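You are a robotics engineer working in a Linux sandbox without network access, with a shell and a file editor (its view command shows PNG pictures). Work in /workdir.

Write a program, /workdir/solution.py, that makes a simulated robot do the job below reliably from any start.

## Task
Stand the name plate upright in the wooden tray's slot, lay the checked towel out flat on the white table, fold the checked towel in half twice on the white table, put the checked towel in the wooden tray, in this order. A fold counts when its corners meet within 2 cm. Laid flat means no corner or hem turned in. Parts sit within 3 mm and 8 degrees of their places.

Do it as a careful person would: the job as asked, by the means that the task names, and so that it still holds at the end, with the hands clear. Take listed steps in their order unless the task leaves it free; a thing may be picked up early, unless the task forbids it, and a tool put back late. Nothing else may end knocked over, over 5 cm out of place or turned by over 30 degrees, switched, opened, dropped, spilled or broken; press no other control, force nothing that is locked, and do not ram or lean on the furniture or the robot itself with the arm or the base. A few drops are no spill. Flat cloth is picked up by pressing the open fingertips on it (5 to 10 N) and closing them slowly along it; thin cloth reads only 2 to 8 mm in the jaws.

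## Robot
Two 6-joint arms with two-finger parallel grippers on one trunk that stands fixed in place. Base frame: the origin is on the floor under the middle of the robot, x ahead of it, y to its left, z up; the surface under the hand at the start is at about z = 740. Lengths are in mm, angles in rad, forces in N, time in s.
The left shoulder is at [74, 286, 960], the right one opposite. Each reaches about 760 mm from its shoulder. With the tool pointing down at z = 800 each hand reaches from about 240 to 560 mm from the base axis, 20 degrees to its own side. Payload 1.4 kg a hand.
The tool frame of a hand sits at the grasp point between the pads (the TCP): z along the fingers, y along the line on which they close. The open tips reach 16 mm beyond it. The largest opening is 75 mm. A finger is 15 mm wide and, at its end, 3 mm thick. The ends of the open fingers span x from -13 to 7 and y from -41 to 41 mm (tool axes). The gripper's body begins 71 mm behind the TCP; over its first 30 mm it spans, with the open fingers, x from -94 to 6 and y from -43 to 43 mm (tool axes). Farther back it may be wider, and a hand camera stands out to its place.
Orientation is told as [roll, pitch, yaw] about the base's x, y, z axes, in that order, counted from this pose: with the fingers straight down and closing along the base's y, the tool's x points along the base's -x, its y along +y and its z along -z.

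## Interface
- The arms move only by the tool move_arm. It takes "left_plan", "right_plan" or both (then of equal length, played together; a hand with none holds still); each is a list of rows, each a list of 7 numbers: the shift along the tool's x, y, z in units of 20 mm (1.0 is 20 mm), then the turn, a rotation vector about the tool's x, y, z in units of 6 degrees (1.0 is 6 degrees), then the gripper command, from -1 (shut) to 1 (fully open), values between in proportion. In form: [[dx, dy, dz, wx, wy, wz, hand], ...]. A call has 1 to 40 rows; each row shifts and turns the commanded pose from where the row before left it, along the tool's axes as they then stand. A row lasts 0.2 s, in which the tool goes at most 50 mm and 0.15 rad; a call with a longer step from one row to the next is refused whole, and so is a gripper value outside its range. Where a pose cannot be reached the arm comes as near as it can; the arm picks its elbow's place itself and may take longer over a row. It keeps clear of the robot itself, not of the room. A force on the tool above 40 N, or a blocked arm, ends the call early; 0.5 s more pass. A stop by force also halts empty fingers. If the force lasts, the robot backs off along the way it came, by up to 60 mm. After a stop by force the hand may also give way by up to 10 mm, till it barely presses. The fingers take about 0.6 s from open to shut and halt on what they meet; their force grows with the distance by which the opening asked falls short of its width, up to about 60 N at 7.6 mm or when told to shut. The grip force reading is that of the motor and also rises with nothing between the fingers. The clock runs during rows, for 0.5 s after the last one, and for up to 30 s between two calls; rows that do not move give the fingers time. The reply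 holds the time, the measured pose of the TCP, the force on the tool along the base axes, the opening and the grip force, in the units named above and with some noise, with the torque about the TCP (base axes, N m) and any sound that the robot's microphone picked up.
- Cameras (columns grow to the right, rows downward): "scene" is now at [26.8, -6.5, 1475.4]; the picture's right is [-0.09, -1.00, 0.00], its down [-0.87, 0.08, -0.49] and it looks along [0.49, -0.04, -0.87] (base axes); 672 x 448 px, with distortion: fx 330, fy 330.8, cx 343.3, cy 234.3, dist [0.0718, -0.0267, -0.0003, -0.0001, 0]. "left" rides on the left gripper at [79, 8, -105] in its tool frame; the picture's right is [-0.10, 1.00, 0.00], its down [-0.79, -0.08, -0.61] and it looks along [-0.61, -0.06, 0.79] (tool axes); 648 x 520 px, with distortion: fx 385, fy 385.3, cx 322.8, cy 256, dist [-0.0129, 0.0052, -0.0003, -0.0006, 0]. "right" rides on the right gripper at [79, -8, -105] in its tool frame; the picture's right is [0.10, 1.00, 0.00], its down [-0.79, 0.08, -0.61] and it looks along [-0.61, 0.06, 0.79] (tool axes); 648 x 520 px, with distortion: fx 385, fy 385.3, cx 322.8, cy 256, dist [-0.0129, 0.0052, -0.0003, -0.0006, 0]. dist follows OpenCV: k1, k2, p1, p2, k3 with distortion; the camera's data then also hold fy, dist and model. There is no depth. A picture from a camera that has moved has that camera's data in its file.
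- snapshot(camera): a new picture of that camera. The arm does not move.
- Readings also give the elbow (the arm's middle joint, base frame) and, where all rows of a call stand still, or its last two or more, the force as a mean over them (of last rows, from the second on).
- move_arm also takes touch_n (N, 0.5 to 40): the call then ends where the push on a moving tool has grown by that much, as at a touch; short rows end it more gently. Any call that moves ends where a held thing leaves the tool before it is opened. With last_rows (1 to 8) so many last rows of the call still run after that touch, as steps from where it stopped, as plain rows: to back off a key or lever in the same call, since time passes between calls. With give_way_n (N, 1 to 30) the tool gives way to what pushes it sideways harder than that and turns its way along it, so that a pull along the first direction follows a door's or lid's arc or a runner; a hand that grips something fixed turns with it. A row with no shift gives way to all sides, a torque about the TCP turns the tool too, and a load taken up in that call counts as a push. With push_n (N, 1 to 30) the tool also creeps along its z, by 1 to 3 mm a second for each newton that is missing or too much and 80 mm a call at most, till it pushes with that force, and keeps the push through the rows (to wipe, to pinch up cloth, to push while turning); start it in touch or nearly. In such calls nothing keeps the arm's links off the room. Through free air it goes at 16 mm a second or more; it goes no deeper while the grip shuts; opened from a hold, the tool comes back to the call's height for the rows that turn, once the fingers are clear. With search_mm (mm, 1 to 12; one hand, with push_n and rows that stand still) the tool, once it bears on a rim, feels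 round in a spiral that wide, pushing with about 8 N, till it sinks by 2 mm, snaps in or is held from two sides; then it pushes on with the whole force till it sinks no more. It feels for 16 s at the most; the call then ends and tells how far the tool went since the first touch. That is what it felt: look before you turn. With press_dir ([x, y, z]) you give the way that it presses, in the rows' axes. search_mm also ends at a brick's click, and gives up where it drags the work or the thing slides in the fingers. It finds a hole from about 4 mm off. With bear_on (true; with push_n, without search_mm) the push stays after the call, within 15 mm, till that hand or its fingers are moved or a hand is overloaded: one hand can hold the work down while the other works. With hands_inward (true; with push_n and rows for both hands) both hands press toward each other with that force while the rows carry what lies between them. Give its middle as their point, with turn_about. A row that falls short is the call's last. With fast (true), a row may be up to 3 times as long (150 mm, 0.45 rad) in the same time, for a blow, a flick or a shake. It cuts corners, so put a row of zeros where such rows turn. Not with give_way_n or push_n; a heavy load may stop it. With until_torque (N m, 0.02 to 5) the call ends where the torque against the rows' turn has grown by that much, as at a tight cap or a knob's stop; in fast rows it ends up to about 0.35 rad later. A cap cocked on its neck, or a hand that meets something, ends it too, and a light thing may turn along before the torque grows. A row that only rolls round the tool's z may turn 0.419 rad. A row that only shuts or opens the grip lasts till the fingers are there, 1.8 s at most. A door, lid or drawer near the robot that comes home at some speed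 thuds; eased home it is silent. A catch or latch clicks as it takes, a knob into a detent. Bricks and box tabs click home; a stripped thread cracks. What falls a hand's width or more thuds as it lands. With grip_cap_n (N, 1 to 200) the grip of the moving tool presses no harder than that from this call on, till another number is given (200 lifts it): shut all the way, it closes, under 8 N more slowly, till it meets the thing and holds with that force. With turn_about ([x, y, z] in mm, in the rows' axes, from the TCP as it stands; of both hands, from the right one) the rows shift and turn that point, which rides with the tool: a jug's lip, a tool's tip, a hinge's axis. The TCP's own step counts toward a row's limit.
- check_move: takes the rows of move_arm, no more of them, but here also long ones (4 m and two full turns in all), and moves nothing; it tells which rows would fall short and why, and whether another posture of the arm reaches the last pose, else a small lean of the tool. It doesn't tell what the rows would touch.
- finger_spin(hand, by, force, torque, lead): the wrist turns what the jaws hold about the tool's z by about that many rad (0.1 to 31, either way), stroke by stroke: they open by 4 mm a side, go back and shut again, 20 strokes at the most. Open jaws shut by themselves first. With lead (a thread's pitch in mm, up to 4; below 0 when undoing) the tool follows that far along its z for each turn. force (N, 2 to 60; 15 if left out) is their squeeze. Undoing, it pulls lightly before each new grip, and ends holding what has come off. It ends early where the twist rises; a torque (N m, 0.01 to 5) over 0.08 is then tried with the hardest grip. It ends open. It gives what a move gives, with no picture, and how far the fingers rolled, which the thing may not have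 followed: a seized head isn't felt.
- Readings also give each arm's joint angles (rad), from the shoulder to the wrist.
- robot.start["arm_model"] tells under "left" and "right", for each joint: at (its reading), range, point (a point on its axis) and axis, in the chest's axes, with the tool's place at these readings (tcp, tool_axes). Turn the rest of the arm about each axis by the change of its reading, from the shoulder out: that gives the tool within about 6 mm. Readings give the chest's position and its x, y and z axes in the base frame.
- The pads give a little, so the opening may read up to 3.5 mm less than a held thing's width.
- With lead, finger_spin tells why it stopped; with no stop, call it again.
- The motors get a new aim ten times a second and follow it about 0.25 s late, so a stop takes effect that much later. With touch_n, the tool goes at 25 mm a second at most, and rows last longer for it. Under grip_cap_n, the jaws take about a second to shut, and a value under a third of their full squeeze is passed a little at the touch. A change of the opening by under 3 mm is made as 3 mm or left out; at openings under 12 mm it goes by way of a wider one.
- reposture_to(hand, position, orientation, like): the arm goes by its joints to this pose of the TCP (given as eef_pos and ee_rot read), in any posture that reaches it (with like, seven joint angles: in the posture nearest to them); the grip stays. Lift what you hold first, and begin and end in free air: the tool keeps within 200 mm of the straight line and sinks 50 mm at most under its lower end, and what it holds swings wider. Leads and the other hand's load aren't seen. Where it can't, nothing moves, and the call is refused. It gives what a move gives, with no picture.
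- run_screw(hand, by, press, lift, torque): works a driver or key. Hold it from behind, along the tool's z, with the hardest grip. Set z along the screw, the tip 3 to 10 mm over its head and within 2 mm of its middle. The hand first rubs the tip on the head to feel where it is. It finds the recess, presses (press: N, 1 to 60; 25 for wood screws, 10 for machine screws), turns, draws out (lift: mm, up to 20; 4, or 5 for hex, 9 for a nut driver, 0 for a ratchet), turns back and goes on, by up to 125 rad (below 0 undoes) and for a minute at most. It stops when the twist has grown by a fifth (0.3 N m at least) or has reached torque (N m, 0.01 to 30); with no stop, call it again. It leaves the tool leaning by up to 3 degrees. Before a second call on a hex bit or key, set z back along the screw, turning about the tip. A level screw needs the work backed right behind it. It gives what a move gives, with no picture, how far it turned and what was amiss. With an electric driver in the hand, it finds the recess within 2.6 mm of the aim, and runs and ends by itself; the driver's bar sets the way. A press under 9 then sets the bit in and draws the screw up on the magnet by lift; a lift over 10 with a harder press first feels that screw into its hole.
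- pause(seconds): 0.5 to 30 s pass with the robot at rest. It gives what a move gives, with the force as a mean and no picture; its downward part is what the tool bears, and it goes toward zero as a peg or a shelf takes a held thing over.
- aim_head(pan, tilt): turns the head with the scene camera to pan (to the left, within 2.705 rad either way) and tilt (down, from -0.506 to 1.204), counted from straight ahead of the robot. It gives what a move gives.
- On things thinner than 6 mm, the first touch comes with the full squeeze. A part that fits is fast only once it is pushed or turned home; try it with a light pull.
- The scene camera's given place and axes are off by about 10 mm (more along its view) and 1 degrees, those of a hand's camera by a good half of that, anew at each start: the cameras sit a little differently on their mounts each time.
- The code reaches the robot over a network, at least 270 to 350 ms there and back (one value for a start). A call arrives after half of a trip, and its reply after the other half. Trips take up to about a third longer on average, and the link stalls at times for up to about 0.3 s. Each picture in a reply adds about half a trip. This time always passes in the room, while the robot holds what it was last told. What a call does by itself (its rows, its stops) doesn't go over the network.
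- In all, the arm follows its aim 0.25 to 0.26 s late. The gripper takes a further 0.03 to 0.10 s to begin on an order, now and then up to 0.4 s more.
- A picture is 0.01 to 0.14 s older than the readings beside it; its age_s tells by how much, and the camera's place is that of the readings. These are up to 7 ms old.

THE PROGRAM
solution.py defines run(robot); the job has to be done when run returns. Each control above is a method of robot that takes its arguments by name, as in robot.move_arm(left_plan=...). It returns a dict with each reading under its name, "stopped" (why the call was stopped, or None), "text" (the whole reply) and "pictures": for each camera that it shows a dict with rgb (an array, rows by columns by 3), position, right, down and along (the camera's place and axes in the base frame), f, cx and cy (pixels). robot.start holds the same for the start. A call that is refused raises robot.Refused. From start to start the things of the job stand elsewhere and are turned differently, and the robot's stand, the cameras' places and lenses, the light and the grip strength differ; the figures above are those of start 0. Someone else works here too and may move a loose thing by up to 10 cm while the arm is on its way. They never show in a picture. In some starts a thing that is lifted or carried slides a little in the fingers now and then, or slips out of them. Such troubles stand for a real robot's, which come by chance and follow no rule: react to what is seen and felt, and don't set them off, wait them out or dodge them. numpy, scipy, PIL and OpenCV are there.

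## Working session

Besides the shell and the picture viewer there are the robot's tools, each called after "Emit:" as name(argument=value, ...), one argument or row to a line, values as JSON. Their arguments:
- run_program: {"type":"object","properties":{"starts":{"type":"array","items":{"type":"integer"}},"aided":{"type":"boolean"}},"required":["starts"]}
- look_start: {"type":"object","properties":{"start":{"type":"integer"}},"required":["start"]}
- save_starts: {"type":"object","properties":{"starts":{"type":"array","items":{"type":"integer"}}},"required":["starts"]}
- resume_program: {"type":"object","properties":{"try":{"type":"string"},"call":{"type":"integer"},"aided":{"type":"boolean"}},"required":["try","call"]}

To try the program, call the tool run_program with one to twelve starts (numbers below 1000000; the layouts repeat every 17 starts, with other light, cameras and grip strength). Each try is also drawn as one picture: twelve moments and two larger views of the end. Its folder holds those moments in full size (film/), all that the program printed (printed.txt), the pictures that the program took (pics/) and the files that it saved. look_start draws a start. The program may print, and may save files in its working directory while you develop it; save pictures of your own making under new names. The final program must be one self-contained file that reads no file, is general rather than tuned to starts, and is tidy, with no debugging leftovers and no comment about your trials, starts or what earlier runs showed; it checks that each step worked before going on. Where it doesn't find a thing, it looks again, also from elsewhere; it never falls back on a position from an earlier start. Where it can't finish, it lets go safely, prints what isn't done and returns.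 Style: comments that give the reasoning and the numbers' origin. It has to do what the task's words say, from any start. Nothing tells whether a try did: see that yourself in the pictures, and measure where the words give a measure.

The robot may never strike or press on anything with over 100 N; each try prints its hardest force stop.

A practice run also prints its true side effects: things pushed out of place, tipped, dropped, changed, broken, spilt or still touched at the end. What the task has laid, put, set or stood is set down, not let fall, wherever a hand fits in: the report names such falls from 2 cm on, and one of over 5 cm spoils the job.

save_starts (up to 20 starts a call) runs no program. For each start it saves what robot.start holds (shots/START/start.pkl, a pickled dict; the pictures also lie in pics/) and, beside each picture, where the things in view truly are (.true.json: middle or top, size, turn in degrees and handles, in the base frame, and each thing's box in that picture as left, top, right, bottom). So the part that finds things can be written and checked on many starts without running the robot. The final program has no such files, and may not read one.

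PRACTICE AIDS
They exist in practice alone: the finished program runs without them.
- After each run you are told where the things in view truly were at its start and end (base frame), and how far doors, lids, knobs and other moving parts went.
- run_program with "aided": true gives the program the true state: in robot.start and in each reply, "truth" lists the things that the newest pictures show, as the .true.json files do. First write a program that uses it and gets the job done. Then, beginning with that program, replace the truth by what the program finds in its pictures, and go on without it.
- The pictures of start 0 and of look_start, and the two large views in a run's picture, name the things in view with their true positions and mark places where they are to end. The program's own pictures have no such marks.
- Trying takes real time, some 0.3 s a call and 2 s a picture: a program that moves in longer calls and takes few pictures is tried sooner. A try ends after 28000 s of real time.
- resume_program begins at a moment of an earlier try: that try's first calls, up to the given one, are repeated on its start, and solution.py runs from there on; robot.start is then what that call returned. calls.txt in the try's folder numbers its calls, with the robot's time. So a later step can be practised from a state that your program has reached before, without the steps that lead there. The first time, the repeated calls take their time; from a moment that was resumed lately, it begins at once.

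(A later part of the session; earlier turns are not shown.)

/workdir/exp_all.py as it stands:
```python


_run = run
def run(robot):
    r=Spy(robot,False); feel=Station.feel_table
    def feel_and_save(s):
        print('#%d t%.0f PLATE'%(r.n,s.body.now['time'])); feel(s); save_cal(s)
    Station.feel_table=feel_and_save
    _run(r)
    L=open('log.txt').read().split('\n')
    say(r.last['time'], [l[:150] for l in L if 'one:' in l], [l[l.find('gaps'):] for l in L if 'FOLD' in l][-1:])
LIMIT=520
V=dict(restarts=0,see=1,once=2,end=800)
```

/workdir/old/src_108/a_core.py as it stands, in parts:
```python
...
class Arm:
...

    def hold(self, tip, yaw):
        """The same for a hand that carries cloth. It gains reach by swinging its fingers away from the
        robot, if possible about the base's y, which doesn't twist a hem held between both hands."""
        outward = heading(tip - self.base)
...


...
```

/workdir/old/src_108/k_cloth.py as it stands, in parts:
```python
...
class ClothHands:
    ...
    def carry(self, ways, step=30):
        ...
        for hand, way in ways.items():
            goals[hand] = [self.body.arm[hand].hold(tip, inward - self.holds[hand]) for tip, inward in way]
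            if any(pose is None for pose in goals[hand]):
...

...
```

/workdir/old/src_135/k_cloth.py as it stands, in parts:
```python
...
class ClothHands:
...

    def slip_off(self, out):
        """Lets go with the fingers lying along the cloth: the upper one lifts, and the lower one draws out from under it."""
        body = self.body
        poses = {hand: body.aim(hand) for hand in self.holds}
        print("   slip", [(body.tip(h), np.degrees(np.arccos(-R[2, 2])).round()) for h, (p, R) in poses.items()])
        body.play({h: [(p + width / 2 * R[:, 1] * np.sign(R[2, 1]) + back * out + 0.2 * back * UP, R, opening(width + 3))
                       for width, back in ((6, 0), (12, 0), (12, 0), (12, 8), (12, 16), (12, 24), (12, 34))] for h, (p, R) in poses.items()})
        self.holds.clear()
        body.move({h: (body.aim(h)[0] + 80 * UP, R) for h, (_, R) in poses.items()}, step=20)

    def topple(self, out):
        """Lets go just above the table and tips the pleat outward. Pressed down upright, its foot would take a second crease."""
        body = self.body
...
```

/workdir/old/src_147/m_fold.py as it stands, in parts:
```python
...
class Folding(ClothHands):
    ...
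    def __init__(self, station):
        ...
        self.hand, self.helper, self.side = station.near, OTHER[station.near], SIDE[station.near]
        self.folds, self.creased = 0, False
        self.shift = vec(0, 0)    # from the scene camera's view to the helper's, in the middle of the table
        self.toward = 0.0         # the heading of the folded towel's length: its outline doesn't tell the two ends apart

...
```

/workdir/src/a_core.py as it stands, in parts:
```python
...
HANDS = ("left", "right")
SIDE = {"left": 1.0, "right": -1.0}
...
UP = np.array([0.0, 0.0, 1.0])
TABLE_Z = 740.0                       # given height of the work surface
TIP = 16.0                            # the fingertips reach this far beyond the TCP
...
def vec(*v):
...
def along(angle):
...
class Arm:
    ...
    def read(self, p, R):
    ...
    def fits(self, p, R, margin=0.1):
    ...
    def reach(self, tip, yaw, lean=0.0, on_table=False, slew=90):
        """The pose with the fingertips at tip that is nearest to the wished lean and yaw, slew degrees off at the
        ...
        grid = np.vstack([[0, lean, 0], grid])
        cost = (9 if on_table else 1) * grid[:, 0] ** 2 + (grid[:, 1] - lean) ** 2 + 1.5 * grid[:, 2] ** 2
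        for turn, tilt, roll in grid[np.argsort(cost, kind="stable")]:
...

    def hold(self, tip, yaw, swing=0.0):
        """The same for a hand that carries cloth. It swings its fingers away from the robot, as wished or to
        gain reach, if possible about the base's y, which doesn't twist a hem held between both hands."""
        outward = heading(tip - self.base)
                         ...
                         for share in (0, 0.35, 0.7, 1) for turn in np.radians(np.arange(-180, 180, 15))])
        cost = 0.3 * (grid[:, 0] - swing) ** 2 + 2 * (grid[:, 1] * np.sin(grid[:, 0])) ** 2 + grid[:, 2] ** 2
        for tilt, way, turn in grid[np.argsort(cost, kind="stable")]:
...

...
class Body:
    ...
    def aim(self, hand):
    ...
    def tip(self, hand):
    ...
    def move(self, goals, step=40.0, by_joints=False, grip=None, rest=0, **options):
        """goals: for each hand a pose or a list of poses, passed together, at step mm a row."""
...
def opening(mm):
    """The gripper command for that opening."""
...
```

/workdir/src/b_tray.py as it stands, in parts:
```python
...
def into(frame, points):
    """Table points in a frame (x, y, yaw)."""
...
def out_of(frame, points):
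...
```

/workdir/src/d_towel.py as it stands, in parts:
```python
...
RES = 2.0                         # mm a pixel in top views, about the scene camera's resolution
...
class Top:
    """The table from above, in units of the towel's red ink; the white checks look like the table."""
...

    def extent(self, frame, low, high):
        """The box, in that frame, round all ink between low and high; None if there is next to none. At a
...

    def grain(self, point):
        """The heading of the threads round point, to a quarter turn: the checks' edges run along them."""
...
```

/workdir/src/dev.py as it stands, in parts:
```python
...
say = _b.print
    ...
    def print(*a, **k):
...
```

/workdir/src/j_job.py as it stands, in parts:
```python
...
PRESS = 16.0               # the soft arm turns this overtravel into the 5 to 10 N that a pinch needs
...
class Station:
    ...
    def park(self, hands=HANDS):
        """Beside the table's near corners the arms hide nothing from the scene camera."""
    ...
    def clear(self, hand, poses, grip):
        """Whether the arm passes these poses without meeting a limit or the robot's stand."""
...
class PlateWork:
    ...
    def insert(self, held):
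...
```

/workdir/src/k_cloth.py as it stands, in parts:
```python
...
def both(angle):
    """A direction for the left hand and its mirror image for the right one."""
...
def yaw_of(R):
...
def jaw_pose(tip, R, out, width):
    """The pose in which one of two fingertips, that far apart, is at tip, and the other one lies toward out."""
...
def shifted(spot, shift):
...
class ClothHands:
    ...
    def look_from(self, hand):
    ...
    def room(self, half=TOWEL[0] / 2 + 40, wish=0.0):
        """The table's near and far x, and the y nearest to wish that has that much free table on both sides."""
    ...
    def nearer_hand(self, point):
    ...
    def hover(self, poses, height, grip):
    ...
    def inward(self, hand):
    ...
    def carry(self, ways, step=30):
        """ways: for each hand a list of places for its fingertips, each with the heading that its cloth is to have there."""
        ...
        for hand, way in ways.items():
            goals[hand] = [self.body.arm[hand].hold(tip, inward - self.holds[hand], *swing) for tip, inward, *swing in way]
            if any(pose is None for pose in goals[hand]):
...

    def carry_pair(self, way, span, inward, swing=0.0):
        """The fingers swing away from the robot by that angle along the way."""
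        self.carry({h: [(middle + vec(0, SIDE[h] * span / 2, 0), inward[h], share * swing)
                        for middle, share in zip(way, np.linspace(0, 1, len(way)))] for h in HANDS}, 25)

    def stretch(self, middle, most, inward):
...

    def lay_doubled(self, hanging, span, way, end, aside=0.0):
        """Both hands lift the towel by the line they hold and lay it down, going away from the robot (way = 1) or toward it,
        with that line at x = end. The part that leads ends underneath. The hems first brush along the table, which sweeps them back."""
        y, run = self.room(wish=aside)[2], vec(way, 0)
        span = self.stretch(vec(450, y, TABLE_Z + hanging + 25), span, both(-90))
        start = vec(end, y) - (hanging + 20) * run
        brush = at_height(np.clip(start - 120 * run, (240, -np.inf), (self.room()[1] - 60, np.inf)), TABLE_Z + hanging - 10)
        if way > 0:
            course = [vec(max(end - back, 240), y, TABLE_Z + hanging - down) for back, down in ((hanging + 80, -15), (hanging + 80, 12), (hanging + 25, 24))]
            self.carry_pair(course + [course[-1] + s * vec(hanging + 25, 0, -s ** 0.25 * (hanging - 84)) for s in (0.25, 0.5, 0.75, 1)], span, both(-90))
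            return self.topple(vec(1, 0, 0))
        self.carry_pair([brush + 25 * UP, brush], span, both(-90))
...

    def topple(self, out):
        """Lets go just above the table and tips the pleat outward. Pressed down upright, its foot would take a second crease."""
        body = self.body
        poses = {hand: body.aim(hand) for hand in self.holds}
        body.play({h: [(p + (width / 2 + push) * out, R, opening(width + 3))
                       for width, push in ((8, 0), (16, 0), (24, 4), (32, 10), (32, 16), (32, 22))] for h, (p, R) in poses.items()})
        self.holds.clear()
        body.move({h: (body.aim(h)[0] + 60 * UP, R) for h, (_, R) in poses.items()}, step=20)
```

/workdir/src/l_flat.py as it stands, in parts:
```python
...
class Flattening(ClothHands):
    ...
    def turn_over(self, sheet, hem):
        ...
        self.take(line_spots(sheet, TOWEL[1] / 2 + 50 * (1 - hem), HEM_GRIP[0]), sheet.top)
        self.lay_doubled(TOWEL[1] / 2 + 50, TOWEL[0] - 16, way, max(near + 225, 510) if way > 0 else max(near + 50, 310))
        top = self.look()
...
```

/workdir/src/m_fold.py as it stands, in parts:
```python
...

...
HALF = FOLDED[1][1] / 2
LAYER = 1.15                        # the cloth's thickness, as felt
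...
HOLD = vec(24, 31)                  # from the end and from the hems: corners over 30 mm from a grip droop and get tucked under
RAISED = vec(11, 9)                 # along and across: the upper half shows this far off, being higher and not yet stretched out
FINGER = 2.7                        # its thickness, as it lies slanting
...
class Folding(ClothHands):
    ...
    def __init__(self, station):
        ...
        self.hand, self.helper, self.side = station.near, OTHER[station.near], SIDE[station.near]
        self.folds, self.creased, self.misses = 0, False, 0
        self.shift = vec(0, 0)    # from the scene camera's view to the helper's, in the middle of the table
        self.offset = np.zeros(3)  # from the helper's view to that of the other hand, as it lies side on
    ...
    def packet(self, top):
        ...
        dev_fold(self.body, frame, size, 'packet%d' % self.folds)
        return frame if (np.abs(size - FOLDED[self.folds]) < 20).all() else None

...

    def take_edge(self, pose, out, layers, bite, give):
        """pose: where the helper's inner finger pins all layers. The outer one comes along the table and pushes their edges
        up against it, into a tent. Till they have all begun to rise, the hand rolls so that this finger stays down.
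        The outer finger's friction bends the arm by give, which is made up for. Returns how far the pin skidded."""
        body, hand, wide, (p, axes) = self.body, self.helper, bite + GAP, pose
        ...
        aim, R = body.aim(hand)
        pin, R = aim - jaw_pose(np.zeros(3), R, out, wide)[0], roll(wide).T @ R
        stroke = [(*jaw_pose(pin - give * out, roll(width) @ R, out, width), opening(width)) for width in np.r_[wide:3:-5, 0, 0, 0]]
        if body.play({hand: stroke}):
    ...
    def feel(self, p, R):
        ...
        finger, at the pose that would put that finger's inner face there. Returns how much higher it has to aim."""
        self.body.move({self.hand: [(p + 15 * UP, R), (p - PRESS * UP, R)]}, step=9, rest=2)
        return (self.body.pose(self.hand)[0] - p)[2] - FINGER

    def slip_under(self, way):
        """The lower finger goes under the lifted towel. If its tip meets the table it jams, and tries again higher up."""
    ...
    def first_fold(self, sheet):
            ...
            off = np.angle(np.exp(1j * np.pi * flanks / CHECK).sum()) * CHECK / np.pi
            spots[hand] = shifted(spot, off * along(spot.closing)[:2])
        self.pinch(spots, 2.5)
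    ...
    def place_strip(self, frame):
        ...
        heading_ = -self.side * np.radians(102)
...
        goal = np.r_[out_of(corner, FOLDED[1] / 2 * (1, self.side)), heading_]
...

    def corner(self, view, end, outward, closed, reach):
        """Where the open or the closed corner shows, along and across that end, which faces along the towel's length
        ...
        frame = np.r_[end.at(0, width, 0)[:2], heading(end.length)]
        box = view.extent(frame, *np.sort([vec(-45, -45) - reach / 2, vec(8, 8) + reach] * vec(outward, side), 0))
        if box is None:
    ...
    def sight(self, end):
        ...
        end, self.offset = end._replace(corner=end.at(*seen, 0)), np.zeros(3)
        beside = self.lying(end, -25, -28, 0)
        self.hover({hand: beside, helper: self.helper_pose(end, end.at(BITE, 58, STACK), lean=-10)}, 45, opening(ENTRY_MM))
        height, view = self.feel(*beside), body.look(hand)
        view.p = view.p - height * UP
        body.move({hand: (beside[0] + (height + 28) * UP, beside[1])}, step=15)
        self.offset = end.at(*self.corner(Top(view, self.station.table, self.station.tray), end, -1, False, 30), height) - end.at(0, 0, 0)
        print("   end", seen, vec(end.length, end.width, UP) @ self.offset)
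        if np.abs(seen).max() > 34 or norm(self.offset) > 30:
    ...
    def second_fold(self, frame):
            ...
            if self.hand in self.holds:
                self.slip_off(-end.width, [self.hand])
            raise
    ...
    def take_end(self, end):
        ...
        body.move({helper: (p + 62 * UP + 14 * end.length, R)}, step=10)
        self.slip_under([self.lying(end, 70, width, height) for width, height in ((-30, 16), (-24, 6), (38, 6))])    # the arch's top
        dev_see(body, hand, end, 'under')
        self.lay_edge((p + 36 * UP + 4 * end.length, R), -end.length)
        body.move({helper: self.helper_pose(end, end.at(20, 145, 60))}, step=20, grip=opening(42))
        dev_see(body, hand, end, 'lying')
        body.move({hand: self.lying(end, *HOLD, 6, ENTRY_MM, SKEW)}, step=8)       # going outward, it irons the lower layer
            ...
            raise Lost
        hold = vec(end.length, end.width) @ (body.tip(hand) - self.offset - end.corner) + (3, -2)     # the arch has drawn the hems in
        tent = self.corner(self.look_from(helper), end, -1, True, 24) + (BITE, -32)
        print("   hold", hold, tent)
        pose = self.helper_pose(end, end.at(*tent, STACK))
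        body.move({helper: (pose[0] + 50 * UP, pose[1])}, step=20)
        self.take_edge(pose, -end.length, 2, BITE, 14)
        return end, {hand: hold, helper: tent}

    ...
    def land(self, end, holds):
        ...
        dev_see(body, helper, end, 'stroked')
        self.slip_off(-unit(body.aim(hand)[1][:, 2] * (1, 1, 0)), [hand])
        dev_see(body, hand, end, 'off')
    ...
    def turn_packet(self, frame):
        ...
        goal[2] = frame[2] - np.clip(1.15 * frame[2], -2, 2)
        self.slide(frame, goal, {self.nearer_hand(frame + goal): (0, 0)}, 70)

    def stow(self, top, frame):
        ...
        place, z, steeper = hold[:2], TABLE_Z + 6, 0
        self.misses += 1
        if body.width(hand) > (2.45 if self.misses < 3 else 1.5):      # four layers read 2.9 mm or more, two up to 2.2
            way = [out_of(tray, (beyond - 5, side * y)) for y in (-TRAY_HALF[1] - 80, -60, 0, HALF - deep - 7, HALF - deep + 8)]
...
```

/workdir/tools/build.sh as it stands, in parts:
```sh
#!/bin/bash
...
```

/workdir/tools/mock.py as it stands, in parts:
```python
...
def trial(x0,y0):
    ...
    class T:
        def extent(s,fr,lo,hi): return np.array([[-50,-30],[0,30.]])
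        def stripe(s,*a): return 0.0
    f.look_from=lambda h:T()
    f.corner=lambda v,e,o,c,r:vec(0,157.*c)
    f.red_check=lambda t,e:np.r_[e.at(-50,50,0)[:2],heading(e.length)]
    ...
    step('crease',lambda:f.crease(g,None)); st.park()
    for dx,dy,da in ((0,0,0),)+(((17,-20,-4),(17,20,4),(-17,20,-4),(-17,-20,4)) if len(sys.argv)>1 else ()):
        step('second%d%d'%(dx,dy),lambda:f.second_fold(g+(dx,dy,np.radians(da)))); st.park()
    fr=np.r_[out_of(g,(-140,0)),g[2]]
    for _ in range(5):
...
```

View /workdir/tmp/a.png

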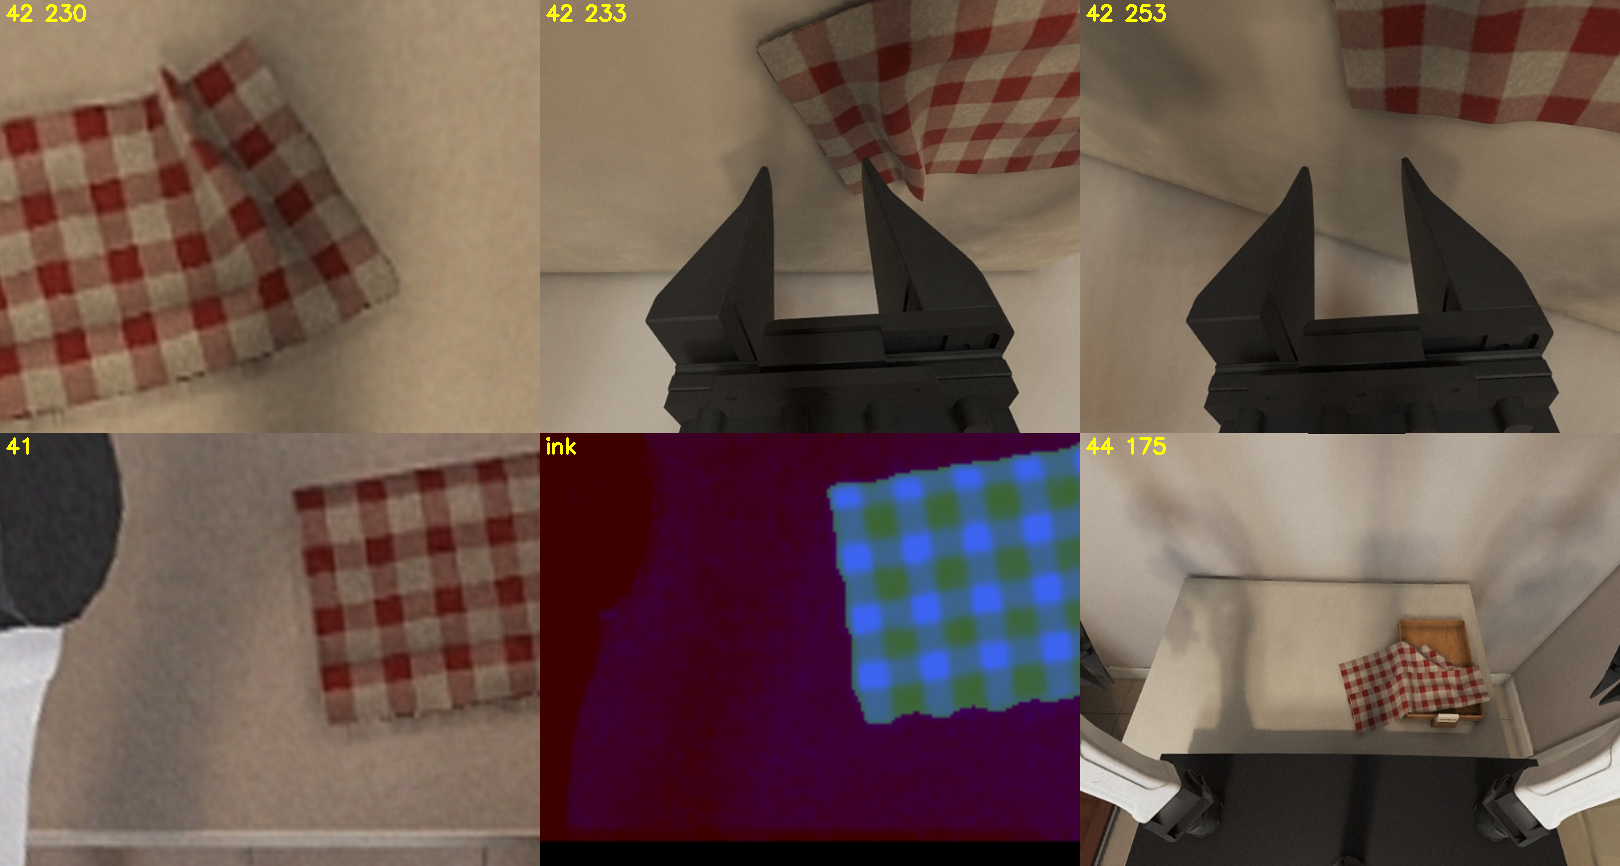

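```bash
cd /workdir && python - <<'EOF'
def sub(path, pairs):
    s=open(path).read()
    for a,b in pairs:
        assert s.count(a)==1, (path, s.count(a), a)
        s=s.replace(a,b)
    open(path,'w').write(s)
s=open('src/d_towel.py').read()
a=s[s.index('    def extent(self'):s.index('    def grain(')]
b='''    def extent(self, frame, low, high, grazing=False):
        """The box, in that frame, round all ink between low and high; None if there is next to none. At a
        grazing angle the cloth is too pale for an outline, so the threshold then goes by the deepest red in view."""
        pale = ndimage.binary_opening(self.ink > max(self.ink.max() / 4, 0.35), np.ones((3, 3)))
        points = into(frame, self.points[pale if grazing else self.cloth & (self.ink > 0.6)])
        points = points[((points > low) & (points < high)).all(1)]
        return np.percentile(points, (0.5, 99.5), axis=0) + [[-RES / 2], [RES / 2]] if len(points) > 100 else None

'''
open('src/d_towel.py','w').write(s.replace(a,b))

s=open('src/k_cloth.py').read()
a=s[s.index('    def lay_doubled(self'):s.index('    def topple(')]
b='''    def lay_doubled(self, hanging, span, way, end, aside=0.0):
        """Both hands lift the towel by the line they hold and lay it down, going away from the robot (way = 1) or toward it,
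        with that line at x = end. The part that leads ends underneath. The hems first brush along the table, which sweeps them back."""
        y = self.room(wish=aside)[2]
        span = self.stretch(vec(450, y, TABLE_Z + hanging + 25), span, both(-90))
        course = [vec(max(end - way * (hanging + back), 240), y, TABLE_Z + hanging - down) for back, down in ((80, -15), (80, 12), (25, 24))]
        course += [course[-1] + s * vec(way * (hanging + 25), 0, -s ** 0.25 * (hanging - 84)) for s in (0.25, 0.5, 0.75, 1)]
        self.carry_pair(course, span, both(-90))
        self.topple(vec(way, 0, 0))

'''
s=s.replace(a,b)
open('src/k_cloth.py','w').write(s)
sub('src/k_cloth.py',[
('''    def carry_pair(self, way, span, inward, swing=0.0):
        """The fingers swing away from the robot by that angle along the way."""
        self.carry({h: [(middle + vec(0, SIDE[h] * span / 2, 0), inward[h], share * swing)
                        for middle, share in zip(way, np.linspace(0, 1, len(way)))] for h in HANDS}, 25)
''','''    def carry_pair(self, way, span, inward):
        self.carry({h: [(middle + vec(0, SIDE[h] * span / 2, 0), inward[h]) for middle in way] for h in HANDS}, 25)
'''),
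('''hold(tip, inward - self.holds[hand], *swing) for tip, inward, *swing in way]''','''hold(tip, inward - self.holds[hand]) for tip, inward in way]'''),
])
sub('src/a_core.py',[
('''    def hold(self, tip, yaw, swing=0.0):
        """The same for a hand that carries cloth. It swings its fingers away from the robot, as wished or to
        gain reach,''','''    def hold(self, tip, yaw):
        """The same for a hand that carries cloth. It swings its fingers away from the robot to
        gain reach,'''),
('(grid[:, 0] - swing) ** 2','grid[:, 0] ** 2')])
sub('src/l_flat.py',[('max(near + 50, 310)','max(near + 70, 330)')])

sub('src/m_fold.py', [
('''FOLDED = {1: vec(437, 157), 2: vec(218, 164)}      # as measured: each fold's bend takes up a few mm
''','''FOLDED = {1: vec(437, 157), 2: vec(216, 165)}      # as measured: each fold's bend takes up a few mm
PLAY = {1: vec(20, 20), 2: vec(13, 18)}            # beyond this, the outline tells that the corners don't meet
'''),
('HALF = FOLDED[1][1] / 2','HALF = FOLDED[1][1] / 2'),
('RAISED = vec(11, 9) ','RAISED = vec(13, 4) '),
('(np.abs(size - FOLDED[self.folds]) < 20).all()','(np.abs(size - FOLDED[self.folds]) < PLAY[self.folds]).all()'),
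('''    def take_edge(self, pose, out, layers, bite, give):''','''    def take_edge(self, pose, out, layers, bite, give, heel=0.0):'''),
('''        The outer finger's friction bends the arm by give, which is made up for. Returns how far the pin skidded."""''',
 '''        The outer finger's friction bends the arm by give, which is made up for; heel, in degrees, puts more load on
        the inner one. Returns how far the pin skidded."""'''),
('''roll(wide).T @ R
        stroke''','''rot(np.radians(heel) * np.cross(out, UP)) @ roll(wide).T @ R
        stroke'''),
('''    def slip_under(self, way):''','''    def slip_off(self, out):
        """Lets go with the fingers lying along the cloth: the upper one lifts, and the lower one draws out from under it."""
        body, hand, stroke = self.body, self.hand, []
        p, R = body.aim(hand)
        for width, back in ((6, 0), (12, 0), (12, 0), (12, 8), (12, 16), (12, 24), (12, 32), (12, 40)):
            axes = rot(np.radians(0.3 * back) * np.cross(out, UP)) @ R         # steeper, or the wrist would meet the stand
            stroke.append((*jaw_pose(p + TIP * R[:, 2] + back * (out + 0.25 * UP), axes, UP, width), opening(width + 3)))
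        self.holds.pop(hand, None)
        body.play({hand: stroke})
        body.move({hand: (stroke[-1][0] + vec(0, 40 * self.side, 70), stroke[-1][1])}, step=20)

    def slip_under(self, way):'''),
('self.slip_off(-end.width, [self.hand])','self.slip_off(-end.width)'),
('(1, 1, 0)), [hand])','(1, 1, 0)))'),
('''shifted(spot, off * along(spot.closing)[:2])''','''shifted(spot, off * along(spot.closing)[:2] - (3, 0))      # the lay-down leaves the upper half 5 mm wider'''),
('''corner = vec(max(398, near + 105), -self.side * min(-10, (left if self.side < 0 else -right) - 470), heading_)''',
 '''corner = vec(max(394, near + 105), -self.side * min(10, (left if self.side < 0 else -right) - 452), heading_)'''),
('''    def corner(self, view, end, outward, closed, reach):''','''    def corner(self, view, end, outward, closed, reach, grazing=False):'''),
('''* vec(outward, side), 0))''','''* vec(outward, side), 0), grazing)'''),
('''        beside = self.lying(end, -25, -28, 0)
        self.hover({hand: beside, helper: self.helper_pose(end, end.at(BITE, 58, STACK), lean=-10)}, 45, opening(ENTRY_MM))
''','''        beside, (p, R) = self.lying(end, -16, -28, 0), self.helper_pose(end, end.at(BITE, 58, STACK), lean=-10)
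        self.hover({hand: beside, helper: (p - 65 * UP, R)}, 110, opening(ENTRY_MM))        # its way leads over the name plate
'''),
('''        self.offset = end.at(*self.corner(Top(view, self.station.table, self.station.tray), end, -1, False, 30), height) - end.at(0, 0, 0)
''','''        view = Top(view, self.station.table, self.station.tray)
        self.offset = end.at(*self.corner(view, end, -1, False, 30, grazing=True), height) - end.at(0, 0, 0)
'''),
('''        self.body.move({self.hand: [(p + 15 * UP, R), (p - PRESS * UP, R)]}, step=9, rest=2)
''','''        self.body.move({self.hand: [(p + height * UP, R) for height in (45, 30, 18, 9, 0, -8, -PRESS)]}, step=25, rest=2)
'''),
('((-30, 16), (-24, 6), (38, 6))','((-30, 16), (-24, 7), (38, 7))'),
('''        body.move({helper: self.helper_pose(end, end.at(20, 145, 60))}, step=20, grip=opening(42))
''','''        self.hover({helper: self.helper_pose(end, end.at(20, 145, 60))}, 0, opening(42))
'''),
('''        hold = vec(end.length, end.width) @ (body.tip(hand) - self.offset - end.corner) + (3, -2)     # the arch has drawn the hems in
        tent = self.corner(self.look_from(helper), end, -1, True, 24) + (BITE, -32)
''','''        end = end._replace(corner=end.at(-3, 12, 0))         # the arch has drawn the hems in
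        hold = vec(end.length, end.width) @ (body.tip(hand) - self.offset - end.corner)
        bite = BITE + 5                                      # the fold stiffens this side
        tent = self.corner(self.look_from(helper), end, -1, True, 24) + (bite, -33)
'''),
('''        self.take_edge(pose, -end.length, 2, BITE, 14)
''','''        self.tents += 1
        self.take_edge(pose, -end.length, 2, bite, 14, heel=(1.3, 0.4)[self.tents % 2])     # if it slid under the pin, more of it
'''),
('''        self.folds, self.creased, self.misses = 0, False, 0
''','''        self.folds, self.creased = 0, False
        self.tents = self.stows = 0                # tries so far
'''),
('''        self.misses += 1
        if body.width(hand) > (2.45 if self.misses < 3''','''        self.stows += 1
        if body.width(hand) > (2.45 if self.stows < 3'''),
('''        self.slide(frame, goal, {self.nearer_hand(frame + goal): (0, 0)}, 70)''',
 '''        # Behind the middle, both fingertips go away from the closed side. Toward it they would push the top layer into a ridge.
        self.slide(frame, goal, {self.nearer_hand(frame + goal): (-38, 0)}, 70)'''),
])
s=open('tools/mock.py').read()
s=s.replace("f.corner=lambda v,e,o,c,r:vec(0,157.*c)","f.corner=lambda v,e,o,c,r,grazing=0:vec(0,145.*c)").replace("def extent(s,fr,lo,hi)","def extent(s,fr,lo,hi,g=0)")
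s=s.replace("((17,-20,-4),(17,20,4),(-17,20,-4),(-17,-20,4))","((10,-12,-3),(10,12,3),(-10,12,-3),(-10,-12,3))")
s=s.replace("    fr=np.r_[out_of(g,(-140,0)),g[2]]","""    for way in (1,-1):
        f.holds={h:both(-90)[h]-SIDE[h]*-np.pi/2 for h in HANDS}; yy=f.room()[2]
        b.move({h:b.arm[h].reach(vec(450,yy+SIDE[h]*205,760),-SIDE[h]*np.pi/2,0,True) for h in HANDS},by_joints=True)
        step('doubled%d'%way,lambda:f.lay_doubled(210,424,way,max(x0+225,510) if way>0 else max(x0+70,330))); st.park()
    fr=np.r_[out_of(g,(-140,0)),g[2]]""")
open('tools/mock.py','w').write(s)
EOF
python - <<'EOF'
import numpy as np
from scipy.spatial.transform import Rotation as Ro
rot=lambda v:Ro.from_rotvec(v).as_matrix(); UP=np.array([0,0,1.]); out=np.array([1.,0,0])
print('roll() takes the outer tip to z', (rot(0.1*np.cross(UP,out))@out)[2], ' heel takes it to z', (rot(0.1*np.cross(out,UP))@out)[2])
EOF
tools/build.sh exp_all.py && python tools/mock.py 1
```

```text
roll() takes the outer tip to z -0.09983341664682815  heel takes it to z 0.09983341664682815Traceback (most recent call last):
  File "/workdir/tools/mock.py", line 58, in <module>
    for x0,y0 in ((185,-308),(285,-308),(135,-308),(185,-158),(285,-158),(235,-358),(135,-158)): trial(x0,y0)
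                                                                                                 ~~~~~^^^^^^^
  File "/workdir/tools/mock.py", line 48, in trial
    b.move({h:b.arm[h].reach(vec(450,yy+SIDE[h]*205,760),-SIDE[h]*np.pi/2,0,True) for h in HANDS},by_joints=True)
    ~~~~~~^^^^^^^^^^^^^^^^^^^^^^^^^^^^^^^^^^^^^^^^^^^^^^^^^^^^^^^^^^^^^^^^^^^^^^^^^^^^^^^^^^^^^^^^^^^^^^^^^^^^^^^
  File "sol", line 369, in move
  File "/workdir/tools/mock.py", line 17, in play
    who=[x.name+':%d'%x.lineno for x in traceback.extract_stack() if x.name not in('play','move','trial','<module>','hover','jaws')][-1]
        ~~~~~~~~~~~~~~~~~~~~~~~~~~~~~~~~~~~~~~~~~~~~~~~~~~~~~~~~~~~~~~~~~~~~~~~~~~~~~~~~~~~~~~~~~~~~~~~~~~~~~~~~~~~~~~~~~~~~~~~~~~~~^^^^
IndexError: list index out of range
```

```bash
cd /workdir && sed -i "s/who=\[x.name/who=(['top']+[x.name/; s/'hover','jaws')\]\[-1\]/'hover','jaws')])[-1]/" tools/mock.py && python tools/mock.py 1
```

```text
185 -308 [402.   58.5   0. ] {('<lambda>:36', 'right'): (0.24, 27.0, 39.0), ('slip_under:2106', 'right'): (0.22, 30.0, 30.0), ('topple:1630', 'left'): (0.01, 207.0, 415.0), ('topple:1630', 'right'): (0.01, 206.0, 415.0)}
285 -308 [435.   58.5   0. ] {('<lambda>:36', 'right'): (0.24, 27.0, 39.0), ('slip_under:2106', 'right'): (0.22, 30.0, 30.0), ('topple:1630', 'left'): (0.01, 207.0, 415.0), ('topple:1630', 'right'): (0.01, 206.0, 415.0)}
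135 -308 [402.   58.5   0. ] {('<lambda>:36', 'right'): (0.24, 27.0, 39.0), ('slip_under:2106', 'right'): (0.22, 30.0, 30.0), ('topple:1630', 'left'): (0.01, 207.0, 415.0), ('topple:1630', 'right'): (0.01, 206.0, 415.0)}
185 -158 [402.   58.5   0. ] {('<lambda>:36', 'right'): (0.24, 27.0, 39.0), ('slip_under:2106', 'right'): (0.22, 30.0, 30.0), ('topple:1627', 'right'): (-1.0, 136.0, 377.0), ('topple:1630', 'right'): (-1.0, 156.0, 846.0), ('park:1024', 'right'): (-1.0, 183.0, 399.0)}
285 -158 [435.   58.5   0. ] {('<lambda>:36', 'right'): (0.24, 27.0, 39.0), ('slip_under:2106', 'right'): (0.22, 30.0, 30.0), ('topple:1627', 'right'): (-1.0, 136.0, 377.0), ('topple:1630', 'right'): (-1.0, 156.0, 846.0), ('park:1024', 'right'): (-1.0, 177.0, 399.0)}
235 -358 [402.   58.5   0. ] {('<lambda>:36', 'right'): (0.13, 27.0, 35.0), ('sight:2182', 'right'): (0.2, 41.0, 37.0), ('slip_under:2106', 'right'): (0.24, 30.0, 27.0), ('topple:1630', 'left'): (0.01, 207.0, 415.0), ('topple:1630', 'right'): (0.01, 207.0, 415.0)}
135 -158 [402.   58.5   0. ] {('<lambda>:36', 'right'): (0.24, 27.0, 39.0), ('slip_under:2106', 'right'): (0.22, 30.0, 30.0), ('topple:1627', 'right'): (-1.0, 136.0, 377.0), ('topple:1630', 'right'): (-1.0, 156.0, 846.0), ('park:1024', 'right'): (-1.0, 183.0, 399.0)}
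```

```bash
cd /workdir && python - <<'EOF'
s=open('src/k_cloth.py').read()
a=s[s.index('    def topple('):]
b='''    def topple(self, out):
        """Lets go just above the table and tips the pleat outward, as far as the arms reach. Pressed down upright,
        its foot would take a second crease."""
        body, strokes, ups = self.body, {}, {}
        for hand in self.holds:
            (p, R), fits = body.aim(hand), body.arm[hand].fits
            most = max(push for push in range(0, 40, 2) if push == 0 or fits(p + push * out + 30 * UP, R, 0.02))
            strokes[hand] = [(p + min(push, most) * out, R, opening(width))
                             for width, push in ((11, 4), (19, 8), (27, 16), (35, 26), (35, 32), (35, 38))]
            ups[hand] = p + most * out + (60 if fits(p + most * out + 60 * UP, R, 0.0) else 30) * UP, R
        self.holds.clear()
        body.play(strokes)
        body.move(ups, step=20)
'''
open('src/k_cloth.py','w').write(s.replace(a,b))
s=open('src/l_flat.py').read()
assert 'max(near + 225, 510)' in s
open('src/l_flat.py','w').write(s.replace('max(near + 225, 510)','max(near + 225, 485)'))
s=open('tools/mock.py').read()
s=s.replace("max(x0+225,510)","max(x0+225,485)").replace("    for way in (1,-1):","    for way in (1,-1,0):").replace("step('doubled%d'%way,lambda:f.lay_doubled(210,424,way,","step('doubled%d'%way,lambda:f.lay_doubled(160,320,1,max(x0+195,480),60) if way==0 else f.lay_doubled(210,424,way,").replace("; st.park()\n    fr=","; way==0 and say([b.tip(h).round() for h in HANDS]); st.park()\n    fr=")
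open('tools/mock.py','w').write(s)
EOF
sed -i 's/^V=dict.*/V=dict(restarts=0,see=1,once=2,end=660)/; s/^LIMIT=520/LIMIT=560/' exp_all.py; tools/build.sh exp_all.py && python tools/mock.py
```

```text
[array([518., 220., 860.]), array([ 512., -100.,  830.])]
185 -308 [402.   58.5   0. ] {('topple:1635', 'right'): (0.02, 177.0, 371.0)}
[array([518., 220., 860.]), array([ 512., -100.,  830.])]
285 -308 [435.   58.5   0. ] {('topple:1635', 'left'): (0.01, 207.0, 415.0), ('topple:1635', 'right'): (0.01, 177.0, 371.0)}
[array([518., 220., 860.]), array([ 512., -100.,  830.])]
135 -308 [402.   58.5   0. ] {('topple:1635', 'right'): (0.02, 177.0, 371.0)}
[array([518., 262., 860.]), array([486., -57., 830.])]
185 -158 [402.   58.5   0. ] {('topple:1635', 'right'): (0.02, 166.0, 347.0)}
[array([518., 262., 860.]), array([486., -57., 830.])]
285 -158 [435.   58.5   0. ] {('topple:1635', 'right'): (0.03, 176.0, 347.0)}
[array([518., 220., 860.]), array([ 512., -100.,  830.])]
235 -358 [402.   58.5   0. ] {('topple:1635', 'right'): (0.02, 177.0, 371.0)}
[array([518., 262., 860.]), array([486., -57., 830.])]
135 -158 [402.   58.5   0. ] {('topple:1635', 'right'): (0.02, 166.0, 347.0)}
```

```bash
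cd /workdir && python - <<'EOF'
s=open('src/k_cloth.py').read()
a=s[s.index('    def topple('):]
b='''    def topple(self, out):
        """Lets go just above the table and tips the pleat outward. Pressed down upright, its foot would take a second crease."""
        body, strokes = self.body, {}
        for hand in self.holds:
            p, R = body.aim(hand)
            strokes[hand] = [(*(body.arm[hand].hold(p + TIP * R[:, 2] + push * out + up * UP, yaw_of(R)) or (p, R)), opening(width))
                             for width, push, up in ((11, 4, 0), (19, 8, 0), (27, 16, 0), (35, 26, 0), (35, 32, 0), (35, 38, 0),
                                                     (35, 38, 0), (35, 36, 20), (35, 30, 40), (35, 20, 60))]
        self.holds.clear()
        body.play(strokes)
'''
open('src/k_cloth.py','w').write(s.replace(a,b))
s=open('tools/mock.py').read()
s=s.replace("say([b.tip(h).round() for h in HANDS])","say([(b.tip(h).round(),np.degrees(np.arccos(-b.aim(h)[1][2,2])).round(),np.degrees(yaw_of(b.aim(h)[1])).round()) for h in HANDS])")
open('tools/mock.py','w').write(s)
EOF
tools/build.sh exp_all.py && python tools/mock.py 2>&1 | grep -v Warn; python - <<'EOF'
import sys; sys.path.insert(0,'/workdir/tools')
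from off import *
b=body(0)
for y in (-57,-100):
  print([int(np.degrees(np.arccos(np.clip(-b.arm['right'].hold(vec(480+p,y,800),np.pi/2)[1][2,2],-1,1)))) for p in (0,4,8,16,26,32,38)])
EOF
```

```text
[(array([500., 220., 860.]), np.float64(0.0), np.float64(-90.0)), (array([ 500., -100.,  860.]), np.float64(5.0), np.float64(-270.0))]
185 -308 [402.   58.5   0. ] {}
[(array([500., 220., 860.]), np.float64(0.0), np.float64(-90.0)), (array([ 500., -100.,  860.]), np.float64(5.0), np.float64(-270.0))]
285 -308 [435.   58.5   0. ] {}
[(array([500., 220., 860.]), np.float64(0.0), np.float64(-90.0)), (array([ 500., -100.,  860.]), np.float64(5.0), np.float64(-270.0))]
135 -308 [402.   58.5   0. ] {}
[(array([500., 263., 860.]), np.float64(0.0), np.float64(-90.0)), (array([500., -57., 860.]), np.float64(10.0), np.float64(-270.0))]
185 -158 [402.   58.5   0. ] {}
[(array([500., 263., 860.]), np.float64(0.0), np.float64(-90.0)), (array([500., -57., 860.]), np.float64(10.0), np.float64(-270.0))]
285 -158 [435.   58.5   0. ] {}
[(array([500., 220., 860.]), np.float64(0.0), np.float64(-90.0)), (array([ 500., -100.,  860.]), np.float64(5.0), np.float64(-270.0))]
235 -358 [402.   58.5   0. ] {}
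[(array([500., 263., 860.]), np.float64(0.0), np.float64(-90.0)), (array([500., -57., 860.]), np.float64(10.0), np.float64(-270.0))]
135 -158 [402.   58.5   0. ] {}
[0, 0, 0, 4, 4, 4, 9]
[0, 0, 0, 0, 0, 0, 4]
```

```bash
cd /workdir && cp -r src old/src_151
```

```text
(no output)
```

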